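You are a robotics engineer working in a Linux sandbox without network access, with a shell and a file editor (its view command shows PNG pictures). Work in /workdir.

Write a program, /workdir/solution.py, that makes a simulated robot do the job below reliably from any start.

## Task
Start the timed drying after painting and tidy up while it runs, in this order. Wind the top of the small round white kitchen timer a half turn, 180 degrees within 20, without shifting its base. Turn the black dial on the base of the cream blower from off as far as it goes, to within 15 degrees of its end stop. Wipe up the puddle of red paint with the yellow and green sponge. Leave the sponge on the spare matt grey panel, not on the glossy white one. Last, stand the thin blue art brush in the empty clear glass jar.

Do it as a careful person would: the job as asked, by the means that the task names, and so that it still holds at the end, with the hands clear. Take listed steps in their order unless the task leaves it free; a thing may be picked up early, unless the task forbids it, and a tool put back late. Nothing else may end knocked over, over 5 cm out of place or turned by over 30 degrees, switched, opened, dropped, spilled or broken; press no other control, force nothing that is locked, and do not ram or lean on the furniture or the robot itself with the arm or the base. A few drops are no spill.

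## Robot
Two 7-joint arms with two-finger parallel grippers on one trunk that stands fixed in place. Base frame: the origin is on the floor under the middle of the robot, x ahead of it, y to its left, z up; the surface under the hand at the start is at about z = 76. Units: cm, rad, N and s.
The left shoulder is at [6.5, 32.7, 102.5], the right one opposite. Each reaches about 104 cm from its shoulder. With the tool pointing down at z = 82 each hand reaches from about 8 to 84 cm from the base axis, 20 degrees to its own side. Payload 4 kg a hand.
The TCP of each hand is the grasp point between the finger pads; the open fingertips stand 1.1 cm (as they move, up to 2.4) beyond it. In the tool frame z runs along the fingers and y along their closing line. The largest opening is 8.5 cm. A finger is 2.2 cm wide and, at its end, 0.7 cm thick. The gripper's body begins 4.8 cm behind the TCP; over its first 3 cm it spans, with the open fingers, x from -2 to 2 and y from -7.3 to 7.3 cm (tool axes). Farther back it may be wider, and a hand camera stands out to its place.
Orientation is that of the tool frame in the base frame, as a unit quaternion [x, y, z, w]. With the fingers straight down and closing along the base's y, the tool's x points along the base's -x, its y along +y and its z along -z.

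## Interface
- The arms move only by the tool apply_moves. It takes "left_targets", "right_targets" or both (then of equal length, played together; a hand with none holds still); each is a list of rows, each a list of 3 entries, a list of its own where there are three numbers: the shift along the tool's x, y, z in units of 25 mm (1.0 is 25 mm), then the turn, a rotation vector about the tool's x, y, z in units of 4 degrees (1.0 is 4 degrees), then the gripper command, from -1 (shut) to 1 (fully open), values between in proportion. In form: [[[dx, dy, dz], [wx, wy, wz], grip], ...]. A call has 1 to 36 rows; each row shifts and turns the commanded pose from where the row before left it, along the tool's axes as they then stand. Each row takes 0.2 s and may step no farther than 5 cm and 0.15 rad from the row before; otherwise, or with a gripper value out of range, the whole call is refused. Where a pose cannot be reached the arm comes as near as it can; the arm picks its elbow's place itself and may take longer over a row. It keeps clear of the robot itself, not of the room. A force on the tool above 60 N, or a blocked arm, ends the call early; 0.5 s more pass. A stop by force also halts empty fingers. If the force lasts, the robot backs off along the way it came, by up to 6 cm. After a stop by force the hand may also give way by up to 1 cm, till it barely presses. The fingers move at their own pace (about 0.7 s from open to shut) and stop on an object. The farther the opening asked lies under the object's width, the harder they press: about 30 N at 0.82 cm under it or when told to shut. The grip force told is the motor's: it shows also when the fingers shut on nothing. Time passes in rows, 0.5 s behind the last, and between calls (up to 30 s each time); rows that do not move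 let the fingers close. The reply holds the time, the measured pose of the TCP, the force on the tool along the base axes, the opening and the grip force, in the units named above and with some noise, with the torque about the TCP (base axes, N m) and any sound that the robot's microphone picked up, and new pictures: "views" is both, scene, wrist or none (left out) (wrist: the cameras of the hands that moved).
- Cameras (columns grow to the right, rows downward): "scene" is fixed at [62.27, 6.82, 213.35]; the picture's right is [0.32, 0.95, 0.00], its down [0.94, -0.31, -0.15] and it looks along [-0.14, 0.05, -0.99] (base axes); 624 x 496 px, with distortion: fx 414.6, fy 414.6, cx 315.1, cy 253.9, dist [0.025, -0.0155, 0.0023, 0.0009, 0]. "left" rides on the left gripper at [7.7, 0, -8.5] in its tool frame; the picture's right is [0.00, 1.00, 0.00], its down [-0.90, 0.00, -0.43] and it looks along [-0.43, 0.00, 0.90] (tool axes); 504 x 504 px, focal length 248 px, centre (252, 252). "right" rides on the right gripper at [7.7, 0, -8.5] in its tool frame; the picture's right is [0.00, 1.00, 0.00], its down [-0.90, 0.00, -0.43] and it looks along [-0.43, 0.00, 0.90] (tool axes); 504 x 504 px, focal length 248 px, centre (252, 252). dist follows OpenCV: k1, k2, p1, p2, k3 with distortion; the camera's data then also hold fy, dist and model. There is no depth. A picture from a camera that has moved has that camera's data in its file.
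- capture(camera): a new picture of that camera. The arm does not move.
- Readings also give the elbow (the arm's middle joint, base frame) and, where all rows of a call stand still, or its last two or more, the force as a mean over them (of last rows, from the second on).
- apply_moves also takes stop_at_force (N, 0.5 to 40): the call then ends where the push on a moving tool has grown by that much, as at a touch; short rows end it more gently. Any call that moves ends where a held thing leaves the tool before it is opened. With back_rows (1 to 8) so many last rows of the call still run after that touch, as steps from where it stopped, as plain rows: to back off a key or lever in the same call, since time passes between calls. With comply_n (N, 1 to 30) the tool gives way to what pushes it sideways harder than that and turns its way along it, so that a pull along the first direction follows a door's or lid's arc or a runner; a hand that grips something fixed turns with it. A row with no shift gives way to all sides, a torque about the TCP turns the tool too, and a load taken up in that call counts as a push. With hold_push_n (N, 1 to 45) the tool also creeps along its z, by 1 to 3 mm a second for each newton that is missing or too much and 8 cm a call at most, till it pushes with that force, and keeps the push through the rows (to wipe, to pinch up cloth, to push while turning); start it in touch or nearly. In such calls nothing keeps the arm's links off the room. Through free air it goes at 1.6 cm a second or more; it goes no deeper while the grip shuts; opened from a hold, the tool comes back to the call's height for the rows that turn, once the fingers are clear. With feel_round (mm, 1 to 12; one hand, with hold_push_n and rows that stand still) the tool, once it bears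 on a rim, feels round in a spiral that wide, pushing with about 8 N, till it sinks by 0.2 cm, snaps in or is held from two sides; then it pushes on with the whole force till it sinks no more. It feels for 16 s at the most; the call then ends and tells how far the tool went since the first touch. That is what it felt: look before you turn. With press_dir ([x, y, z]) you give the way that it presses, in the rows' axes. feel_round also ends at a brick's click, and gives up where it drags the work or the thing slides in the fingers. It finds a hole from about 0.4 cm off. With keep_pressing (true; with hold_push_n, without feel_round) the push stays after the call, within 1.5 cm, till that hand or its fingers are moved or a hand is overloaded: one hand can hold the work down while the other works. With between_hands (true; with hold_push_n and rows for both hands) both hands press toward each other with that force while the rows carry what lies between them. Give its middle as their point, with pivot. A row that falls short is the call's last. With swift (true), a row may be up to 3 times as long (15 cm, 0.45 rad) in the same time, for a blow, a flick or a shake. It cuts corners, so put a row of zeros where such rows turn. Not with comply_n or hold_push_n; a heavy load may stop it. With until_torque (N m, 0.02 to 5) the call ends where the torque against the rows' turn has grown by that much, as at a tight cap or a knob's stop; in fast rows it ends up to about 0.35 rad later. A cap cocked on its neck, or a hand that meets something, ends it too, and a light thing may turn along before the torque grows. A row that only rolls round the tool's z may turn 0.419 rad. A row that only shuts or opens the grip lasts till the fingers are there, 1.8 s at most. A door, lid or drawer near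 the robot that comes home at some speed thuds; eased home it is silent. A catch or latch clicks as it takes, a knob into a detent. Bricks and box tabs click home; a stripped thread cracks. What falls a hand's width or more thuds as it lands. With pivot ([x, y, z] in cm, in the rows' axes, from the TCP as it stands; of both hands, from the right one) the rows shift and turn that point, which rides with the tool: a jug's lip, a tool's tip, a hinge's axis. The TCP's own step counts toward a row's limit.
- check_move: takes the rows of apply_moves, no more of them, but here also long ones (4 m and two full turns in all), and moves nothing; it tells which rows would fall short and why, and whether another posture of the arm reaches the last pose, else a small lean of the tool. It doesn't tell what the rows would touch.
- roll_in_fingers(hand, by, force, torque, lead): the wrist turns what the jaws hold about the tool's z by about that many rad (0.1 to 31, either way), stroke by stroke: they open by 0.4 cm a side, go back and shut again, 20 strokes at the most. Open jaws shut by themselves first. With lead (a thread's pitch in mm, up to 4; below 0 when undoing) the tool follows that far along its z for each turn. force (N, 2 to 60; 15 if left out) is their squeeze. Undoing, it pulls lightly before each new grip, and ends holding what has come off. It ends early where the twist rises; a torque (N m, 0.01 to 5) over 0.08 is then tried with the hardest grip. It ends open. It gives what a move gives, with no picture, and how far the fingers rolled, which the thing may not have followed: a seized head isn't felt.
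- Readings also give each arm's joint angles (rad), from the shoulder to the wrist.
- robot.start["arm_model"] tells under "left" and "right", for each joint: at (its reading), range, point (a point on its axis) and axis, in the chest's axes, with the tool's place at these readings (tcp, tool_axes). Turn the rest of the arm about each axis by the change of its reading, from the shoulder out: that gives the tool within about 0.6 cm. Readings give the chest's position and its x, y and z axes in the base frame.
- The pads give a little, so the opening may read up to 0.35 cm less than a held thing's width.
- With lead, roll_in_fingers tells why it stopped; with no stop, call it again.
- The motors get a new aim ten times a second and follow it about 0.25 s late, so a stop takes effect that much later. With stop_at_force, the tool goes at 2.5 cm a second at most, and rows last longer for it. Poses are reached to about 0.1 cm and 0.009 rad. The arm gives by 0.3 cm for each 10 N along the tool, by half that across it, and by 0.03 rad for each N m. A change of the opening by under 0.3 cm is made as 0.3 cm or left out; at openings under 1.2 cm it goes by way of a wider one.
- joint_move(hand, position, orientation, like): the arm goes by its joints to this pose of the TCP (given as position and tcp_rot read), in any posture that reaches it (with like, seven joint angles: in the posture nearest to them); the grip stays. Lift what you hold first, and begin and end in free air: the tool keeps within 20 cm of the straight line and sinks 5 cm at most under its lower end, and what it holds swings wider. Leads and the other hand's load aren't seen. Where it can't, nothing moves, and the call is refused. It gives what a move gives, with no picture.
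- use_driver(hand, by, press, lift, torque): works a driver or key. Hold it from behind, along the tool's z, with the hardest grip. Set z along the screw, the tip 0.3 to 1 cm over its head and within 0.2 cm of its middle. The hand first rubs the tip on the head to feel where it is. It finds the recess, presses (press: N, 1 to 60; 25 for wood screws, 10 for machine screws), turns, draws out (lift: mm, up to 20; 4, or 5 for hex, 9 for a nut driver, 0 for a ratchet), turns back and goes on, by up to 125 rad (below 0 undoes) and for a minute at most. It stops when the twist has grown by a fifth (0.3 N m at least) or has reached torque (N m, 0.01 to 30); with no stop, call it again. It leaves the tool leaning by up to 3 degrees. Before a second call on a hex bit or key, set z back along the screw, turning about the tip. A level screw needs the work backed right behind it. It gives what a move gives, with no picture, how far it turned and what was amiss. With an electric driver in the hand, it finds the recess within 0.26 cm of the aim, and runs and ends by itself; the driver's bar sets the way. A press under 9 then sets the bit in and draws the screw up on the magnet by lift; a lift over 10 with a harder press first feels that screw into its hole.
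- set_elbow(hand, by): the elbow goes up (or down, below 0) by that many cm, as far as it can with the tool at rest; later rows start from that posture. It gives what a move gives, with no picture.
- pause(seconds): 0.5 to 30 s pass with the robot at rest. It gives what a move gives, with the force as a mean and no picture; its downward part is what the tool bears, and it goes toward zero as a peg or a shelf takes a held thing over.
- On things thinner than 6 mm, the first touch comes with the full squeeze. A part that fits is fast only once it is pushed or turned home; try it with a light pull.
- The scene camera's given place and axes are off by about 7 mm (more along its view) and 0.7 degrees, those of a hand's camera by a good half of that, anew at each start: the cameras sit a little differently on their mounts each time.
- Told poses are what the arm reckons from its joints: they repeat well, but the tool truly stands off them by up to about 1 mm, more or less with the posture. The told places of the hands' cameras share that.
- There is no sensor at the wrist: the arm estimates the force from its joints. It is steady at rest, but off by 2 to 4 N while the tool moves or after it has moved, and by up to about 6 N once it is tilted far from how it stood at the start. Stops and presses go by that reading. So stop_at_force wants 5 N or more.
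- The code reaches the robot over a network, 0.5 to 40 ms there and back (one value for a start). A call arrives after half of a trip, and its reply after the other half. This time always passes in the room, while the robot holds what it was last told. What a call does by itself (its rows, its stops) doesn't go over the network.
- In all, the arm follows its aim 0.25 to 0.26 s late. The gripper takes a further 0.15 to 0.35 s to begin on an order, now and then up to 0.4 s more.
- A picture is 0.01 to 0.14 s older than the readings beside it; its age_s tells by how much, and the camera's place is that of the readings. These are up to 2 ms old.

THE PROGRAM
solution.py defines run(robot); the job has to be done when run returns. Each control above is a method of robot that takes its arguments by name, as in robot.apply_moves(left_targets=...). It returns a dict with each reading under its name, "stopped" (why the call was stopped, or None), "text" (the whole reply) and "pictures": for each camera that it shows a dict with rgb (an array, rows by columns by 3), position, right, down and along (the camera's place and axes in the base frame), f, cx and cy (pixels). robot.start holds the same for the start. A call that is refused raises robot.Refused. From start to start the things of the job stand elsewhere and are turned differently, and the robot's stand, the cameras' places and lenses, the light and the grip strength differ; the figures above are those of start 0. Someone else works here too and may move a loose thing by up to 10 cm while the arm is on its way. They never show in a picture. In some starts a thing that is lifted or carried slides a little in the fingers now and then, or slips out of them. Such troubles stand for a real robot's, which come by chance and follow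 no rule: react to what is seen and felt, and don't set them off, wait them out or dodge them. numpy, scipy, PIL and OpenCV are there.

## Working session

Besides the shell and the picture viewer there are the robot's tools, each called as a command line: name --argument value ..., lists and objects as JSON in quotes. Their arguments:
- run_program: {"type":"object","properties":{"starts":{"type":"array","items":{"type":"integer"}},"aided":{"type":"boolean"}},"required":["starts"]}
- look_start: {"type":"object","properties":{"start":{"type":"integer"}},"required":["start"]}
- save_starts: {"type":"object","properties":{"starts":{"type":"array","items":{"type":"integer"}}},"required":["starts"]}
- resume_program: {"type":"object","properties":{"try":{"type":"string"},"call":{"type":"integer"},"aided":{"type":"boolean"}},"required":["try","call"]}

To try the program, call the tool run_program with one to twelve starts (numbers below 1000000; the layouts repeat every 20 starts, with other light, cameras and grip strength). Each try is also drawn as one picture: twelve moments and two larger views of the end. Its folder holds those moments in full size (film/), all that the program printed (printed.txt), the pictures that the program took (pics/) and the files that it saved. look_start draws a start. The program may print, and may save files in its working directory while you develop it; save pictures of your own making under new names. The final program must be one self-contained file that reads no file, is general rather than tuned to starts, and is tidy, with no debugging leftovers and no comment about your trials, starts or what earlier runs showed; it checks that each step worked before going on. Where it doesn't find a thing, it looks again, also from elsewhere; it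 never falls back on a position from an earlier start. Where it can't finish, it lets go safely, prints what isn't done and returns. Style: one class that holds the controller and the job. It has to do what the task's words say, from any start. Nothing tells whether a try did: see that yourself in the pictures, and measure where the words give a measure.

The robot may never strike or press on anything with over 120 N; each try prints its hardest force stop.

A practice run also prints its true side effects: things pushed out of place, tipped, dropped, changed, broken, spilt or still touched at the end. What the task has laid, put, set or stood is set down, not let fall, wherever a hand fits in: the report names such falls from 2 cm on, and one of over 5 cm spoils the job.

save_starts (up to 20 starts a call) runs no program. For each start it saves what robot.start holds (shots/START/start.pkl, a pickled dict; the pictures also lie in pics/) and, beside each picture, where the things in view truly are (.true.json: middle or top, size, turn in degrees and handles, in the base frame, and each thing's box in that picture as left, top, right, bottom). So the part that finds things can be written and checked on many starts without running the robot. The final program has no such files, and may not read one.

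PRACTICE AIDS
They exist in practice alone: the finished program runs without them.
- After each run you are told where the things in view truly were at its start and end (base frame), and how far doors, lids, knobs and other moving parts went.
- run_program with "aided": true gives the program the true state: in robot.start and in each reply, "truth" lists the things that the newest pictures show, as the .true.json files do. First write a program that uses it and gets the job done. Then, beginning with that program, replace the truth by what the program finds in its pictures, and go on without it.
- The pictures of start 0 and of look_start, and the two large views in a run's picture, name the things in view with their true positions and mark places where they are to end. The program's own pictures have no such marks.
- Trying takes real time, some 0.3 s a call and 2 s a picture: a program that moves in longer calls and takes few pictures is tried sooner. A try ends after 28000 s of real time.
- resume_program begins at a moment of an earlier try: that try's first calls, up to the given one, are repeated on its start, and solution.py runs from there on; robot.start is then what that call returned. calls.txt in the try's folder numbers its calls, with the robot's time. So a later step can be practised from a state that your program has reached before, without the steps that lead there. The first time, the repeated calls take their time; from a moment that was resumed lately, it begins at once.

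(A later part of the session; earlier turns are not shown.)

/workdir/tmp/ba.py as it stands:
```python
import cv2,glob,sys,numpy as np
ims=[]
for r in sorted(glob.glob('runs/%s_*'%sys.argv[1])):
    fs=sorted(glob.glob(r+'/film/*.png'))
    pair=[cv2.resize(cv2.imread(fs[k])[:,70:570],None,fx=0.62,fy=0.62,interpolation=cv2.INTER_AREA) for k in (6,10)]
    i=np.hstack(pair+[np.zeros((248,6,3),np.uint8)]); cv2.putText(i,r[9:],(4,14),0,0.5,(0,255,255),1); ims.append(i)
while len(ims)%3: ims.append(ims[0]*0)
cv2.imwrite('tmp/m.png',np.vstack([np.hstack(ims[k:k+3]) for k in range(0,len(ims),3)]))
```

View /workdir/tmp/m.png

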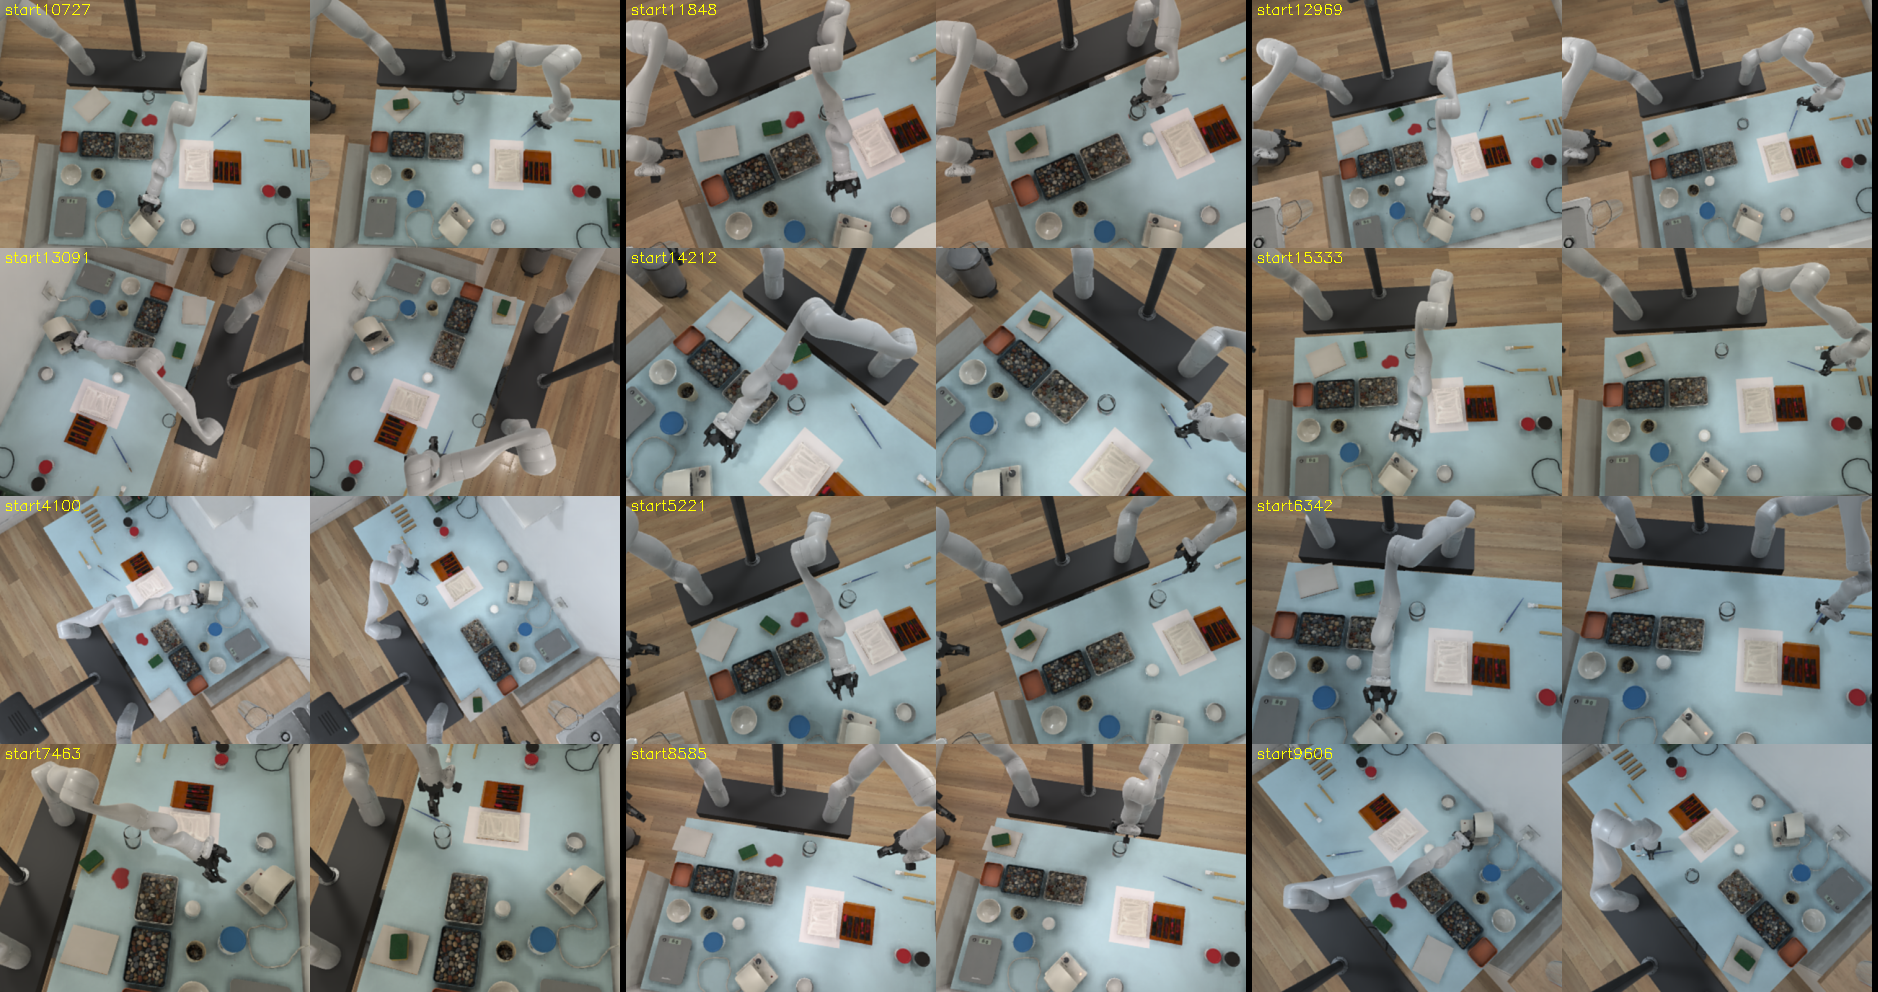

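run_program --starts '[50014,61235,72456,83677,94898,106119,217304,328550,439771,540985]'

```text
start 50014: the program ran to its end; ended at 275 s after 155 calls; force stops 0; side effects: none; picture: runs/030_start50014/film.png
truly, at the start (base frame, cm): dial middle [75.0, -1.2, 80.8], turned to 0.0 degrees (shut 0.0, open 355.0); blower dial middle [91.8, 5.9, 81.3], turned to -0.0 degrees (shut 0.0, open 100.0); sponge middle [39.6, -13.1, 77.6]; bare panel top [33.9, -40.0, 76.8], turned 54.0 degrees; art brush middle [28.3, 51.8, 76.5], turned -84.0 degrees; rinsing jar middle [44.3, 20.2, 80.7], turned -164.0 degrees; veined round pebble middle [49.1, 6.0, 76.7], turned 66.0 degrees; chipped pebble middle [50.6, 6.0, 76.8], turned 111.0 degrees; round pebble middle [50.0, 4.4, 76.9], turned -29.0 degrees; large angular pebble middle [52.9, 5.9, 77.1], turned -136.0 degrees; long pebble middle [55.2, 7.0, 76.7], turned 14.0 degrees; veined angular pebble middle [51.9, 3.6, 76.7], turned 40.0 degrees; speckled round pebble middle [50.0, 2.7, 76.7], turned -142.0 degrees; angular pebble middle [54.7, 5.0, 76.8], turned 112.0 degrees; angular pebble middle [53.7, 3.5, 76.9], turned -60.0 degrees; speckled long pebble middle [51.2, 2.1, 76.6], turned 34.0 degrees
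truly, at the end (base frame, cm): dial middle [74.9, -1.1, 80.8], turned to 173.8 degrees (shut 0.0, open 355.0); blower dial middle [91.5, 6.5, 81.3], turned to 100.0 degrees (shut 0.0, open 100.0); sponge middle [34.3, -39.5, 78.4]; bare panel top [33.9, -40.0, 76.8], turned 54.0 degrees; art brush middle [44.3, 17.3, 85.9], turned -88.0 degrees; rinsing jar middle [44.3, 20.2, 80.7], turned -164.0 degrees; paper sheet middle [65.0, 35.0, 76.0], its own corners [[50.2, 45.5, 76.0], [50.2, 24.5, 76.1], [79.8, 24.5, 76.1], [79.9, 45.5, 76.0]], 100% lying open; glued panel middle [65.7, 35.7, 76.4], turned -88.0 degrees; chipped pebble middle [50.6, 6.0, 76.8], turned 111.0 degrees; large angular pebble middle [52.9, 5.9, 77.1], turned -136.0 degrees; long pebble middle [55.2, 7.0, 76.7], turned 14.0 degrees; round pebble middle [50.0, 4.4, 76.9], turned -29.0 degrees; angular pebble middle [54.7, 5.0, 76.8], turned 112.0 degrees; speckled chipped pebble middle [56.3, 5.7, 76.8], turned 171.0 degrees; veined angular pebble middle [51.9, 3.6, 76.7], turned 40.0 degrees; long pebble middle [58.0, 6.2, 76.7], turned 101.0 degrees
truly, parts that move: dial turns from 0 (shut) to 355 (open) degrees: 0 at the start, 0 to 189.5 on the way, 173.8 at the end; blower dial turns from 0 (shut) to 100 (open) degrees: -0 at the start, -0 to 100 on the way, 100 at the end; blower fan turns from 0 (shut) to 360 (open) degrees: -0 at the start, -0 to 224975 on the way, 224975 at the end
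All done.

start 61235: the program ran to its end; ended at 265 s after 154 calls; force stops 0; side effects: none; picture: runs/030_start61235/film.png
truly, at the start (base frame, cm): dial middle [77.1, 3.5, 80.8], turned to 0.0 degrees (shut 0.0, open 355.0); blower dial middle [91.8, 5.9, 81.3], turned to -0.0 degrees (shut 0.0, open 100.0); sponge middle [25.8, -11.6, 77.6]; bare panel top [32.9, -37.4, 76.8], turned -97.0 degrees; art brush middle [37.9, 42.7, 76.5], turned 86.0 degrees; rinsing jar middle [27.0, 12.5, 80.7], turned -149.0 degrees; large long pebble middle [49.5, -10.8, 76.8], turned -49.0 degrees; large long pebble middle [49.2, -8.1, 76.8], turned 97.0 degrees; small veined angular pebble middle [49.8, -16.4, 76.8], turned 37.0 degrees; round pebble middle [50.6, -9.9, 76.7], turned -37.0 degrees; large speckled angular pebble middle [50.0, -18.4, 77.0], turned 53.0 degrees; small angular pebble middle [51.2, -16.5, 76.7], turned -151.0 degrees; large angular pebble middle [50.8, -6.7, 77.0], turned 99.0 degrees; angular pebble middle [52.3, -10.7, 76.8], turned 97.0 degrees; large veined round pebble middle [52.3, -8.6, 76.9], turned 54.0 degrees; small veined angular pebble middle [53.0, -12.0, 76.7], turned -22.0 degrees
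truly, at the end (base frame, cm): dial middle [77.2, 3.7, 80.8], turned to 173.8 degrees (shut 0.0, open 355.0); blower dial middle [91.7, 6.1, 81.3], turned to 100.0 degrees (shut 0.0, open 100.0); sponge middle [32.8, -36.9, 78.4]; bare panel top [32.9, -37.4, 76.8], turned -97.0 degrees; art brush middle [28.5, 15.0, 85.9], turned 59.0 degrees; rinsing jar middle [27.0, 12.5, 80.7], turned -149.0 degrees; round pebble middle [50.0, 4.4, 76.9], turned -29.0 degrees; small veined round pebble middle [49.0, 3.6, 76.6], turned -67.0 degrees; small chipped pebble middle [49.0, 0.5, 76.6], turned -116.0 degrees; speckled round pebble middle [50.0, 2.7, 76.7], turned -142.0 degrees; veined round pebble middle [49.1, 6.0, 76.7], turned 66.0 degrees; small veined round pebble middle [49.9, 1.3, 76.7], turned -80.0 degrees; round pebble middle [49.5, -2.4, 77.0], turned 125.0 degrees; speckled round pebble middle [50.0, -0.5, 76.7], turned 147.0 degrees; speckled round pebble middle [51.5, 0.6, 77.0], turned -163.0 degrees; chipped pebble middle [50.6, 6.0, 76.8], turned 111.0 degrees
truly, parts that move: dial turns from 0 (shut) to 355 (open) degrees: 0 at the start, 0 to 189.1 on the way, 173.8 at the end; blower dial turns from 0 (shut) to 100 (open) degrees: -0 at the start, -0 to 100 on the way, 100 at the end; blower fan turns from 0 (shut) to 360 (open) degrees: -0 at the start, -0 to 240887 on the way, 240887 at the end
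All done.

start 72456: the program ran to its end; ended at 266 s after 153 calls; force stops 0; side effects: none; picture: runs/030_start72456/film.png
truly, at the start (base frame, cm): dial middle [74.2, -8.1, 80.8], turned to 0.0 degrees (shut 0.0, open 355.0); blower dial middle [91.8, 5.9, 81.3], turned to -0.0 degrees (shut 0.0, open 100.0); sponge middle [24.2, 5.8, 77.6]; bare panel top [33.9, -31.0, 76.8], turned 144.0 degrees; art brush middle [44.8, 25.3, 76.5], turned -104.0 degrees; rinsing jar middle [28.0, 35.7, 80.7], turned -172.0 degrees; large speckled angular pebble middle [50.0, -18.4, 77.0], turned 53.0 degrees; chipped pebble middle [50.1, -20.3, 76.8], turned -110.0 degrees; large long pebble middle [49.5, -10.8, 76.8], turned -49.0 degrees; round pebble middle [49.6, -22.0, 76.8], turned 138.0 degrees; small angular pebble middle [51.2, -16.5, 76.7], turned -151.0 degrees; round pebble middle [52.2, -19.4, 77.0], turned -165.0 degrees; large veined angular pebble middle [50.2, -24.4, 77.1], turned 115.0 degrees; angular pebble middle [51.7, -21.5, 76.8], turned -22.0 degrees; round pebble middle [50.6, -9.9, 76.7], turned -37.0 degrees; large long pebble middle [49.2, -8.1, 76.8], turned 97.0 degrees
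truly, at the end (base frame, cm): dial middle [74.3, -8.0, 80.8], turned to 173.6 degrees (shut 0.0, open 355.0); blower dial middle [91.7, 6.2, 81.3], turned to 100.0 degrees (shut 0.0, open 100.0); sponge middle [33.9, -30.7, 78.4]; bare panel top [33.9, -31.0, 76.8], turned 144.0 degrees; art brush middle [27.1, 33.0, 85.9], turned -103.0 degrees; rinsing jar middle [28.0, 35.7, 80.7], turned -172.0 degrees; veined round pebble middle [49.1, 6.0, 76.7], turned 66.0 degrees; chipped pebble middle [50.6, 6.0, 76.8], turned 111.0 degrees; large angular pebble middle [52.9, 5.9, 77.1], turned -136.0 degrees; round pebble middle [50.0, 4.4, 76.9], turned -29.0 degrees; long pebble middle [55.2, 7.0, 76.7], turned 14.0 degrees; veined angular pebble middle [51.9, 3.6, 76.7], turned 40.0 degrees; speckled round pebble middle [50.0, 2.7, 76.7], turned -142.0 degrees; angular pebble middle [54.7, 5.0, 76.8], turned 112.0 degrees; angular pebble middle [53.7, 3.5, 76.9], turned -60.0 degrees; speckled chipped pebble middle [56.3, 5.7, 76.8], turned 171.0 degrees
truly, parts that move: dial turns from 0 (shut) to 355 (open) degrees: 0 at the start, 0 to 188.8 on the way, 173.6 at the end; blower dial turns from 0 (shut) to 100 (open) degrees: -0 at the start, -0 to 100 on the way, 100 at the end; blower fan turns from 0 (shut) to 360 (open) degrees: -0 at the start, -0 to 235739 on the way, 235739 at the end
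All done.

start 83677: the program ran to its end; ended at 264 s after 155 calls; force stops 0; side effects: none; picture: runs/030_start83677/film.png
truly, at the start (base frame, cm): dial middle [63.1, 19.5, 80.8], turned to 0.0 degrees (shut 0.0, open 355.0); blower dial middle [91.8, 10.9, 81.3], turned to -0.0 degrees (shut 0.0, open 100.0); sponge middle [27.6, -4.5, 77.6]; bare panel top [35.3, -36.0, 76.8], turned 153.0 degrees; art brush middle [26.0, 57.1, 76.5], turned -102.0 degrees; rinsing jar middle [33.5, 38.5, 80.7], turned -17.0 degrees; large long pebble middle [49.2, -3.1, 76.8], turned 97.0 degrees; speckled round pebble middle [49.7, 0.4, 76.8], turned -159.0 degrees; round pebble middle [49.5, 2.6, 77.0], turned 125.0 degrees; large long pebble middle [49.5, -5.8, 76.8], turned -49.0 degrees; large angular pebble middle [50.8, -1.7, 77.0], turned 99.0 degrees; round pebble middle [50.6, -4.9, 76.7], turned -37.0 degrees; speckled round pebble middle [50.0, 4.5, 76.7], turned 147.0 degrees; round pebble middle [51.8, 0.3, 76.8], turned -108.0 degrees; long pebble middle [51.3, 1.7, 76.7], turned -131.0 degrees; large veined round pebble middle [52.3, -3.6, 76.9], turned 54.0 degrees
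truly, at the end (base frame, cm): dial middle [62.8, 19.4, 80.8], turned to 179.5 degrees (shut 0.0, open 355.0); blower dial middle [91.3, 10.3, 81.3], turned to 100.0 degrees (shut 0.0, open 100.0); sponge middle [35.6, -36.0, 78.4]; bare panel top [35.3, -36.0, 76.8], turned 153.0 degrees; art brush middle [34.7, 35.8, 85.9], turned -72.0 degrees; rinsing jar middle [33.5, 38.5, 80.7], turned -17.0 degrees; paper sheet middle [65.0, 40.0, 76.0], its own corners [[50.2, 50.5, 76.0], [50.2, 29.5, 76.1], [79.9, 29.5, 76.1], [79.9, 50.5, 76.0]], 100% lying open; glued panel middle [65.7, 40.7, 76.4], turned -88.0 degrees; red-tipped slat middle [67.7, 51.8, 77.2], turned -92.0 degrees; painted board middle [65.5, 58.6, 76.4], turned -91.0 degrees; round pebble middle [50.0, 9.4, 76.9], turned -29.0 degrees; chipped pebble middle [50.6, 11.0, 76.8], turned 111.0 degrees; blue-dabbed slat middle [68.1, 54.5, 77.2], turned -91.0 degrees; small veined angular pebble middle [51.5, 12.0, 76.7], turned 22.0 degrees; speckled round pebble middle [50.0, 7.7, 76.7], turned -142.0 degrees; red-streaked slat middle [68.2, 57.8, 77.2], turned -92.0 degrees
truly, parts that move: dial turns from 0 (shut) to 355 (open) degrees: 0 at the start, 0 to 194.3 on the way, 179.5 at the end; blower dial turns from 0 (shut) to 100 (open) degrees: -0 at the start, -0 to 100 on the way, 100 at the end; blower fan turns from 0 (shut) to 360 (open) degrees: -0 at the start, -0 to 219593 on the way, 219593 at the end
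All done.

start 94898: the program ran to its end; ended at 270 s after 153 calls; force stops 0; side effects: none; picture: runs/030_start94898/film.png
truly, at the start (base frame, cm): dial middle [70.9, -7.5, 80.8], turned to 0.0 degrees (shut 0.0, open 355.0); blower dial middle [91.8, 10.9, 81.3], turned to -0.0 degrees (shut 0.0, open 100.0); sponge middle [32.7, -7.4, 77.6]; bare panel top [33.6, -30.9, 76.8], turned -111.0 degrees; art brush middle [37.5, 46.1, 76.5], turned 175.0 degrees; rinsing jar middle [33.3, 32.5, 80.7], turned 55.0 degrees; large long pebble middle [49.5, -5.8, 76.8], turned -49.0 degrees; small veined angular pebble middle [49.8, -11.4, 76.8], turned 37.0 degrees; large speckled angular pebble middle [50.0, -13.4, 77.0], turned 53.0 degrees; small angular pebble middle [51.2, -11.5, 76.7], turned -151.0 degrees; round pebble middle [50.6, -4.9, 76.7], turned -37.0 degrees; large long pebble middle [49.2, -3.1, 76.8], turned 97.0 degrees; chipped pebble middle [50.1, -15.3, 76.8], turned -110.0 degrees; round pebble middle [52.2, -14.4, 77.0], turned -165.0 degrees; angular pebble middle [52.3, -5.7, 76.8], turned 97.0 degrees; round pebble middle [49.6, -17.0, 76.8], turned 138.0 degrees
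truly, at the end (base frame, cm): dial middle [71.1, -7.7, 80.8], turned to 176.0 degrees (shut 0.0, open 355.0); blower dial middle [91.3, 9.8, 81.3], turned to 100.0 degrees (shut 0.0, open 100.0); sponge middle [33.8, -31.1, 78.4]; bare panel top [33.6, -30.9, 76.8], turned -111.0 degrees; art brush middle [32.4, 29.8, 85.9], turned -104.0 degrees; rinsing jar middle [33.3, 32.5, 80.7], turned 55.0 degrees; chipped pebble middle [50.6, 11.0, 76.8], turned 111.0 degrees; round pebble middle [50.0, 9.4, 76.9], turned -29.0 degrees; large angular pebble middle [52.9, 10.9, 77.1], turned -136.0 degrees; speckled round pebble middle [50.0, 7.7, 76.7], turned -142.0 degrees; veined angular pebble middle [51.9, 8.6, 76.7], turned 40.0 degrees; small veined round pebble middle [49.9, 6.3, 76.7], turned -80.0 degrees; speckled long pebble middle [51.2, 7.1, 76.6], turned 34.0 degrees; angular pebble middle [53.7, 8.5, 76.9], turned -60.0 degrees; speckled round pebble middle [51.5, 5.6, 77.0], turned -163.0 degrees; angular pebble middle [54.7, 10.0, 76.8], turned 112.0 degrees
truly, parts that move: dial turns from 0 (shut) to 355 (open) degrees: 0 at the start, 0 to 191.7 on the way, 176 at the end; blower dial turns from 0 (shut) to 100 (open) degrees: -0 at the start, -0 to 100 on the way, 100 at the end; blower fan turns from 0 (shut) to 360 (open) degrees: -0 at the start, -0 to 229889 on the way, 229889 at the end
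All done.

start 106119: the program ran to its end; ended at 263 s after 149 calls; force stops 0; side effects: none; picture: runs/030_start106119/film.png
truly, at the start (base frame, cm): dial middle [56.4, 17.1, 80.8], turned to 0.0 degrees (shut 0.0, open 355.0); blower dial middle [91.8, 5.9, 81.3], turned to -0.0 degrees (shut 0.0, open 100.0); sponge middle [27.6, -7.1, 77.6]; bare panel top [37.6, -24.8, 76.8], turned 178.0 degrees; art brush middle [35.1, 55.1, 76.5], turned -131.0 degrees; rinsing jar middle [29.1, 34.4, 80.7], turned -27.0 degrees; glued panel middle [65.7, 35.7, 76.4], turned -88.0 degrees; paper sheet middle [65.0, 35.0, 76.0], its own corners [[50.2, 45.5, 76.0], [50.2, 24.5, 76.1], [79.9, 24.5, 76.1], [79.9, 45.5, 76.0]], 100% lying open; red-tipped slat middle [67.7, 46.8, 77.2], turned -92.0 degrees; kitchen timer middle [56.4, 17.1, 77.7], turned 110.0 degrees; blue-dabbed slat middle [68.1, 49.5, 77.2], turned -91.0 degrees; painted board middle [65.5, 53.6, 76.4], turned -91.0 degrees; red-streaked slat middle [68.2, 52.8, 77.2], turned -92.0 degrees; round pebble middle [49.5, -2.4, 77.0], turned 125.0 degrees; speckled round pebble middle [49.7, -4.6, 76.8], turned -159.0 degrees; large long pebble middle [49.2, -8.1, 76.8], turned 97.0 degrees
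truly, at the end (base frame, cm): dial middle [56.1, 17.2, 80.8], turned to 179.1 degrees (shut 0.0, open 355.0); blower dial middle [91.5, 6.2, 81.3], turned to 100.0 degrees (shut 0.0, open 100.0); sponge middle [37.6, -25.1, 78.4]; bare panel top [37.6, -24.8, 76.8], turned 178.0 degrees; art brush middle [28.4, 31.6, 85.9], turned -104.0 degrees; rinsing jar middle [29.1, 34.4, 80.7], turned -27.0 degrees; kitchen timer middle [56.1, 17.2, 77.7], turned 111.0 degrees; chipped pebble middle [50.6, 6.0, 76.8], turned 111.0 degrees; large angular pebble middle [52.9, 5.9, 77.1], turned -136.0 degrees; round pebble middle [50.0, 4.4, 76.9], turned -29.0 degrees; veined angular pebble middle [51.9, 3.6, 76.7], turned 40.0 degrees; speckled round pebble middle [50.0, 2.7, 76.7], turned -142.0 degrees; angular pebble middle [54.7, 5.0, 76.8], turned 112.0 degrees; angular pebble middle [53.7, 3.5, 76.9], turned -60.0 degrees; speckled chipped pebble middle [56.3, 5.7, 76.8], turned 171.0 degrees; long pebble middle [58.0, 6.2, 76.7], turned 101.0 degrees
truly, parts that move: dial turns from 0 (shut) to 355 (open) degrees: 0 at the start, 0 to 193.7 on the way, 179.1 at the end; blower dial turns from 0 (shut) to 100 (open) degrees: -0 at the start, -0 to 100 on the way, 100 at the end; blower fan turns from 0 (shut) to 360 (open) degrees: -0 at the start, -0 to 251027 on the way, 251027 at the end
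All done.

start 217304: the program ran to its end; ended at 273 s after 153 calls; force stops 0; side effects: none; picture: runs/030_start217304/film.png
truly, at the start (base frame, cm): dial middle [69.1, -12.0, 80.8], turned to 0.0 degrees (shut 0.0, open 355.0); blower dial middle [91.8, 0.9, 81.3], turned to -0.0 degrees (shut 0.0, open 100.0); sponge middle [36.5, -15.5, 77.6]; bare panel top [36.2, -37.8, 76.8], turned 169.0 degrees; art brush middle [29.1, 43.1, 76.5], turned 165.0 degrees; rinsing jar middle [38.1, 13.7, 80.7], turned 90.0 degrees; large long pebble middle [49.5, -15.8, 76.8], turned -49.0 degrees; large long pebble middle [49.2, -13.1, 76.8], turned 97.0 degrees; round pebble middle [50.6, -14.9, 76.7], turned -37.0 degrees; small veined angular pebble middle [49.8, -21.4, 76.8], turned 37.0 degrees; large angular pebble middle [50.7, -11.7, 77.0], turned 99.0 degrees; small veined angular pebble middle [48.9, -11.1, 76.7], turned 70.0 degrees; large speckled angular pebble middle [50.0, -23.4, 77.0], turned 53.0 degrees; angular pebble middle [52.3, -15.7, 76.8], turned 97.0 degrees; large veined round pebble middle [52.3, -13.6, 76.9], turned 54.0 degrees; speckled round pebble middle [49.7, -9.6, 76.8], turned -159.0 degrees
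truly, at the end (base frame, cm): dial middle [68.8, -12.2, 80.8], turned to 178.0 degrees (shut 0.0, open 355.0); blower dial middle [91.6, 1.2, 81.3], turned to 100.0 degrees (shut 0.0, open 100.0); sponge middle [36.3, -37.9, 78.4]; bare panel top [36.2, -37.8, 76.8], turned 169.0 degrees; art brush middle [36.5, 11.3, 85.9], turned -120.0 degrees; rinsing jar middle [38.1, 13.7, 80.7], turned 90.0 degrees; small long pebble middle [50.0, 2.2, 76.6], turned -166.0 degrees; veined round pebble middle [49.1, 1.0, 76.7], turned 66.0 degrees; small veined angular pebble middle [51.5, 2.0, 76.7], turned 22.0 degrees; chipped pebble middle [50.6, 1.0, 76.8], turned 111.0 degrees; large angular pebble middle [52.9, 0.9, 77.1], turned -136.0 degrees; round pebble middle [50.0, -0.6, 76.9], turned -29.0 degrees; long pebble middle [55.2, 2.0, 76.7], turned 14.0 degrees; small veined round pebble middle [49.0, -1.4, 76.6], turned -67.0 degrees; long pebble middle [56.8, 2.1, 76.6], turned -156.0 degrees; veined angular pebble middle [51.9, -1.4, 76.7], turned 40.0 degrees
truly, parts that move: dial turns from 0 (shut) to 355 (open) degrees: 0 at the start, 0 to 193.8 on the way, 178 at the end; blower dial turns from 0 (shut) to 100 (open) degrees: -0 at the start, -0 to 100 on the way, 100 at the end; blower fan turns from 0 (shut) to 360 (open) degrees: -0 at the start, -0 to 234803 on the way, 234803 at the end
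All done.

start 328550: the program ran to its end; ended at 268 s after 151 calls; force stops 0; side effects: none; picture: runs/030_start328550/film.png
truly, at the start (base frame, cm): dial middle [57.0, 10.3, 80.8], turned to 0.0 degrees (shut 0.0, open 355.0); blower dial middle [96.8, 0.9, 81.3], turned to -0.0 degrees (shut 0.0, open 100.0); sponge middle [45.5, -23.9, 77.6]; bare panel top [33.9, -46.1, 76.8], turned 98.0 degrees; art brush middle [35.3, 19.5, 76.5], turned -147.0 degrees; rinsing jar middle [42.1, 38.4, 80.7], turned -149.0 degrees; kitchen timer middle [57.0, 10.3, 77.7], turned 159.0 degrees; veined round pebble middle [54.1, 1.0, 76.7], turned 66.0 degrees; large long pebble middle [54.5, -15.8, 76.8], turned -49.0 degrees; large long pebble middle [54.2, -13.1, 76.8], turned 97.0 degrees; large speckled angular pebble middle [55.0, -23.4, 77.0], turned 53.0 degrees; chipped pebble middle [55.6, 1.0, 76.8], turned 111.0 degrees; round pebble middle [55.6, -14.9, 76.7], turned -37.0 degrees; round pebble middle [55.0, -0.6, 76.9], turned -29.0 degrees; chipped pebble middle [55.1, -25.3, 76.8], turned -110.0 degrees; large angular pebble middle [55.7, -11.7, 77.0], turned 99.0 degrees
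truly, at the end (base frame, cm): dial middle [56.8, 10.2, 80.8], turned to 174.2 degrees (shut 0.0, open 355.0); blower dial middle [96.4, -0.4, 81.3], turned to 100.0 degrees (shut 0.0, open 100.0); sponge middle [33.7, -45.8, 78.4]; bare panel top [33.9, -46.1, 76.8], turned 98.0 degrees; art brush middle [43.0, 35.6, 85.9], turned -72.0 degrees; rinsing jar middle [42.1, 38.4, 80.7], turned -149.0 degrees; glue brush middle [40.0, 75.0, 76.4], turned -90.0 degrees; painted board middle [70.5, 48.6, 76.4], turned -91.0 degrees; red-tipped slat middle [72.7, 41.8, 77.2], turned -92.0 degrees; blue-dabbed slat middle [73.1, 44.5, 77.2], turned -91.0 degrees; red-streaked slat middle [73.2, 47.8, 77.2], turned -92.0 degrees; pink-and-green slat middle [73.2, 51.1, 77.2], turned -90.0 degrees; red-blotched slat middle [73.3, 54.1, 77.2], turned -88.0 degrees; paper sheet middle [70.0, 30.0, 76.0], its own corners [[55.2, 40.5, 76.0], [55.2, 19.5, 76.1], [84.9, 19.5, 76.1], [84.9, 40.5, 76.0]], 100% lying open; glued panel middle [70.7, 30.7, 76.4], turned -88.0 degrees; paint brush middle [53.5, 79.9, 76.4], turned 88.0 degrees
truly, parts that move: dial turns from 0 (shut) to 355 (open) degrees: 0 at the start, 0 to 189.3 on the way, 174.2 at the end; blower dial turns from 0 (shut) to 100 (open) degrees: -0 at the start, -0 to 100 on the way, 100 at the end; blower fan turns from 0 (shut) to 360 (open) degrees: -0 at the start, -0 to 240341 on the way, 240341 at the end
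All done.

start 439771: the program ran to its end; ended at 269 s after 151 calls; force stops 0; side effects: none; picture: runs/030_start439771/film.png
truly, at the start (base frame, cm): dial middle [60.2, 23.2, 80.8], turned to 0.0 degrees (shut 0.0, open 355.0); blower dial middle [91.8, 10.9, 81.3], turned to -0.0 degrees (shut 0.0, open 100.0); sponge middle [31.9, -5.6, 77.6]; bare panel top [31.4, -34.4, 76.8], turned -166.0 degrees; art brush middle [42.5, 62.0, 76.5], turned 142.0 degrees; rinsing jar middle [24.0, 35.6, 80.7], turned 175.0 degrees; kitchen timer middle [60.2, 23.2, 77.7], turned 59.0 degrees; large long pebble middle [49.2, -3.1, 76.8], turned 97.0 degrees; speckled round pebble middle [49.7, 0.4, 76.8], turned -159.0 degrees; round pebble middle [49.5, 2.6, 77.0], turned 125.0 degrees; large long pebble middle [49.5, -5.8, 76.8], turned -49.0 degrees; large angular pebble middle [50.8, -1.7, 77.0], turned 99.0 degrees; round pebble middle [50.6, -4.9, 76.7], turned -37.0 degrees; speckled round pebble middle [50.0, 4.5, 76.7], turned 147.0 degrees; long pebble middle [51.3, 1.7, 76.7], turned -131.0 degrees; round pebble middle [51.8, 0.3, 76.8], turned -108.0 degrees
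truly, at the end (base frame, cm): dial middle [59.9, 23.1, 80.8], turned to 173.8 degrees (shut 0.0, open 355.0); blower dial middle [91.6, 9.9, 81.3], turned to 100.0 degrees (shut 0.0, open 100.0); sponge middle [32.5, -34.4, 78.4]; bare panel top [31.4, -34.4, 76.8], turned -166.0 degrees; art brush middle [22.6, 33.1, 85.9], turned -119.0 degrees; rinsing jar middle [24.0, 35.6, 80.7], turned 175.0 degrees; chipped pebble middle [50.6, 11.0, 76.8], turned 111.0 degrees; round pebble middle [50.0, 9.4, 76.9], turned -29.0 degrees; large angular pebble middle [52.9, 10.9, 77.1], turned -136.0 degrees; speckled round pebble middle [50.0, 7.7, 76.7], turned -142.0 degrees; veined angular pebble middle [51.9, 8.6, 76.7], turned 40.0 degrees; small veined round pebble middle [49.9, 6.3, 76.7], turned -80.0 degrees; angular pebble middle [53.7, 8.5, 76.9], turned -60.0 degrees; kitchen timer middle [59.9, 23.1, 77.7], turned 54.0 degrees; speckled round pebble middle [51.5, 5.6, 77.0], turned -163.0 degrees; speckled round pebble middle [50.0, 4.5, 76.7], turned 147.0 degrees
truly, parts that move: dial turns from 0 (shut) to 355 (open) degrees: 0 at the start, 0 to 191 on the way, 173.8 at the end; blower dial turns from 0 (shut) to 100 (open) degrees: -0 at the start, -0 to 100 on the way, 100 at the end; blower fan turns from 0 (shut) to 360 (open) degrees: -0 at the start, -0 to 228485 on the way, 228485 at the end
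All done.

start 540985: the program ran to its end; ended at 270 s after 152 calls; force stops 0; side effects: none; picture: runs/030_start540985/film.png
truly, at the start (base frame, cm): dial middle [75.7, -7.4, 80.8], turned to 0.0 degrees (shut 0.0, open 355.0); blower dial middle [91.8, 5.9, 81.3], turned to -0.0 degrees (shut 0.0, open 100.0); sponge middle [36.9, -10.2, 77.6]; bare panel top [35.1, -42.8, 76.8], turned -8.0 degrees; art brush middle [43.2, 60.0, 76.5], turned 77.0 degrees; rinsing jar middle [31.1, 23.0, 80.7], turned 34.0 degrees; bare panel middle [35.1, -42.8, 76.4], turned -6.0 degrees; veined round pebble middle [49.1, 6.0, 76.7], turned 66.0 degrees; chipped pebble middle [50.6, 6.0, 76.8], turned 111.0 degrees; round pebble middle [50.0, 4.4, 76.9], turned -29.0 degrees; large angular pebble middle [52.9, 5.9, 77.1], turned -136.0 degrees; veined angular pebble middle [51.9, 3.6, 76.7], turned 40.0 degrees; speckled round pebble middle [50.0, 2.7, 76.7], turned -142.0 degrees; measuring jug middle [73.0, -68.0, 98.2], turned -30.0 degrees; angular pebble middle [54.7, 5.0, 76.8], turned 112.0 degrees; angular pebble middle [53.7, 3.5, 76.9], turned -60.0 degrees
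truly, at the end (base frame, cm): blower dial middle [91.6, 5.7, 81.3], turned to 100.0 degrees (shut 0.0, open 100.0); sponge middle [35.2, -42.7, 78.4]; bare panel top [35.1, -42.8, 76.8], turned -8.0 degrees; art brush middle [29.6, 20.5, 85.9], turned -126.0 degrees; rinsing jar middle [31.1, 23.0, 80.7], turned 34.0 degrees; veined round pebble middle [49.1, 6.0, 76.7], turned 66.0 degrees; small long pebble middle [50.0, 7.2, 76.6], turned -166.0 degrees; round pebble middle [50.0, 4.4, 76.9], turned -29.0 degrees; chipped pebble middle [50.6, 6.0, 76.8], turned 111.0 degrees; small veined angular pebble middle [51.5, 7.0, 76.7], turned 22.0 degrees; large angular pebble middle [52.9, 5.9, 77.1], turned -136.0 degrees; speckled round pebble middle [50.0, 2.7, 76.7], turned -142.0 degrees; veined angular pebble middle [51.9, 3.6, 76.7], turned 40.0 degrees; small veined round pebble middle [49.9, 1.3, 76.7], turned -80.0 degrees; speckled long pebble middle [51.2, 2.1, 76.6], turned 34.0 degrees; angular pebble middle [53.7, 3.5, 76.9], turned -60.0 degrees
truly, parts that move: dial turns from 0 (shut) to 355 (open) degrees: 0 at the start, 0 to 189.8 on the way, 173.1 at the end; blower dial turns from 0 (shut) to 100 (open) degrees: -0 at the start, -0 to 100 on the way, 100 at the end; blower fan turns from 0 (shut) to 360 (open) degrees: -0 at the start, -0 to 247985 on the way, 247985 at the end
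All done.
```

```bash
cd /workdir; python tmp/ba.py 030; cmp solution.py good_028.py && echo same; wc -l solution.py
```

```text
same
1157 solution.py
```

View /workdir/tmp/m.png

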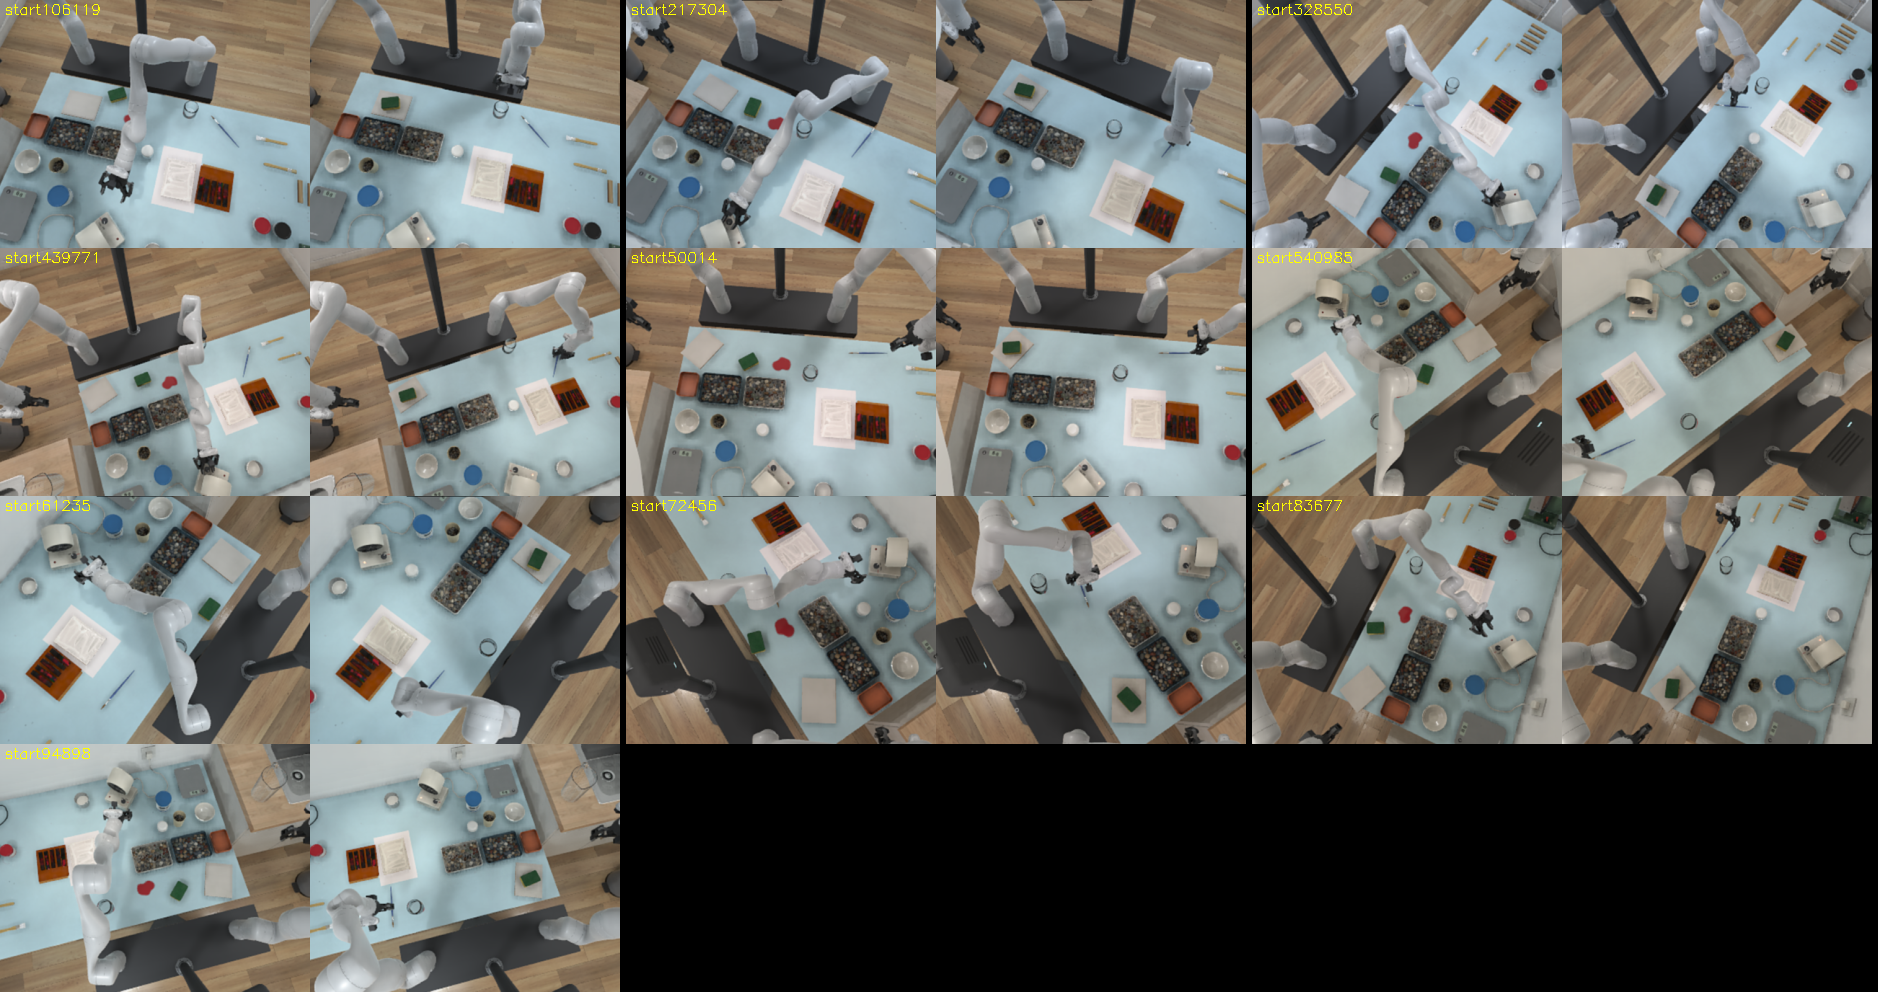

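```bash
cd /workdir; cat tmp/ba.py; d=$(ls -d */*030*/*540985* *030*/*540985* 2>/dev/null | head -1); echo $d; ls $d $d/film; cat $d/printed.txt
```

```text
import cv2,glob,sys,numpy as np
ims=[]
for r in sorted(glob.glob('runs/%s_*'%sys.argv[1])):
    fs=sorted(glob.glob(r+'/film/*.png'))
    pair=[cv2.resize(cv2.imread(fs[k])[:,70:570],None,fx=0.62,fy=0.62,interpolation=cv2.INTER_AREA) for k in (6,10)]
    i=np.hstack(pair+[np.zeros((248,6,3),np.uint8)]); cv2.putText(i,r[9:],(4,14),0,0.5,(0,255,255),1); ims.append(i)
while len(ims)%3: ims.append(ims[0]*0)
cv2.imwrite('tmp/m.png',np.vstack([np.hstack(ims[k:k+3]) for k in range(0,len(ims),3)]))
ls: cannot access '/film': No such file or directory
cat: /printed.txt: No such file or directory
```

```bash
cd /workdir; d=$(ls -d runs/030_*540985*); echo $d; ls $d $d/film; cat $d/printed.txt; python - <<'E'
import cv2,glob,numpy as np
d=glob.glob('runs/030_*540985')[0]
fs=sorted(glob.glob(d+'/film/*.png'))
a=[cv2.imread(fs[k]) for k in (0,11)]
cv2.imwrite('tmp/m2.png',cv2.resize(np.hstack(a),None,fx=1.4,fy=1.4,interpolation=cv2.INTER_CUBIC))
E
```

```text
runs/030_start540985
runs/030_start540985:
calls.txt
film
film.png
pics
printed.txt
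solution.py

runs/030_start540985/film:
00_0s.png
01_30s.png
02_43s.png
03_80s.png
04_93s.png
05_110s.png
06_127s.png
07_150s.png
08_169s.png
09_207s.png
10_234s.png
11_270s.png
All done.
```

View /workdir/tmp/m2.png

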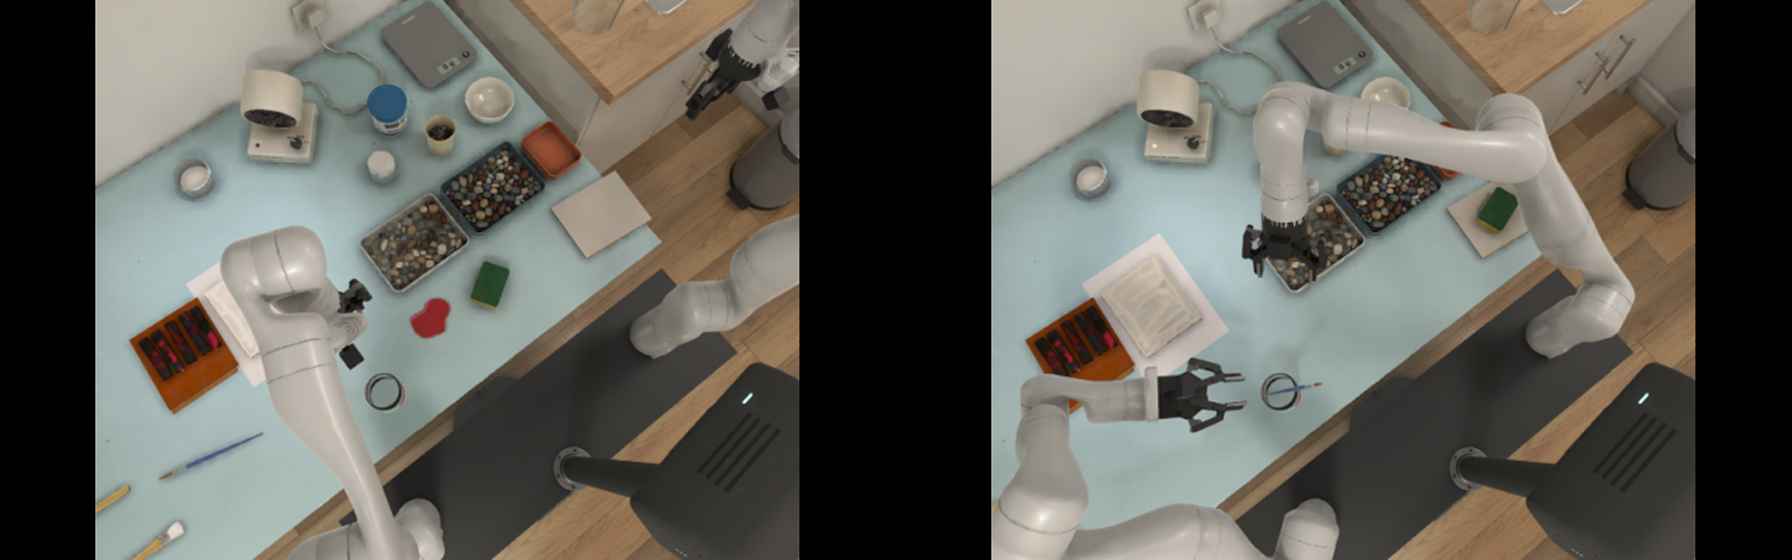

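```bash
cd /workdir; python - <<'E'
import cv2,glob,numpy as np
d=glob.glob('runs/030_*540985')[0]
fs=sorted(glob.glob(d+'/film/*.png'))
a=[]
for k in (0,10):
    i=cv2.resize(cv2.imread(fs[k])[88:148,242:302],None,fx=8,fy=8,interpolation=cv2.INTER_CUBIC)
    cv2.drawMarker(i,(240,240),(0,0,255),cv2.MARKER_CROSS,480,1)
    a.append(i)
cv2.imwrite('tmp/m3.png',np.hstack(a))
E
cmp solution.py runs/030_start540985/solution.py && echo same_as_run
```

```text
same_as_run
```

View /workdir/tmp/m3.png

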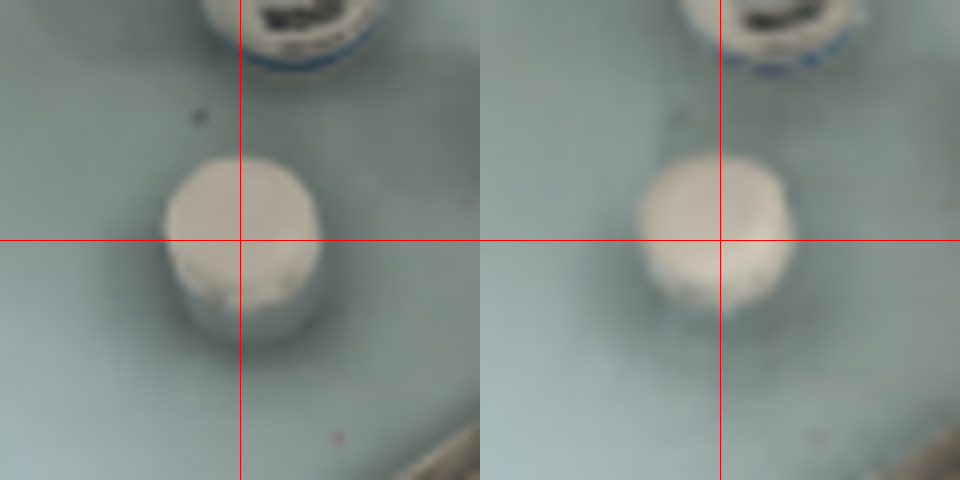

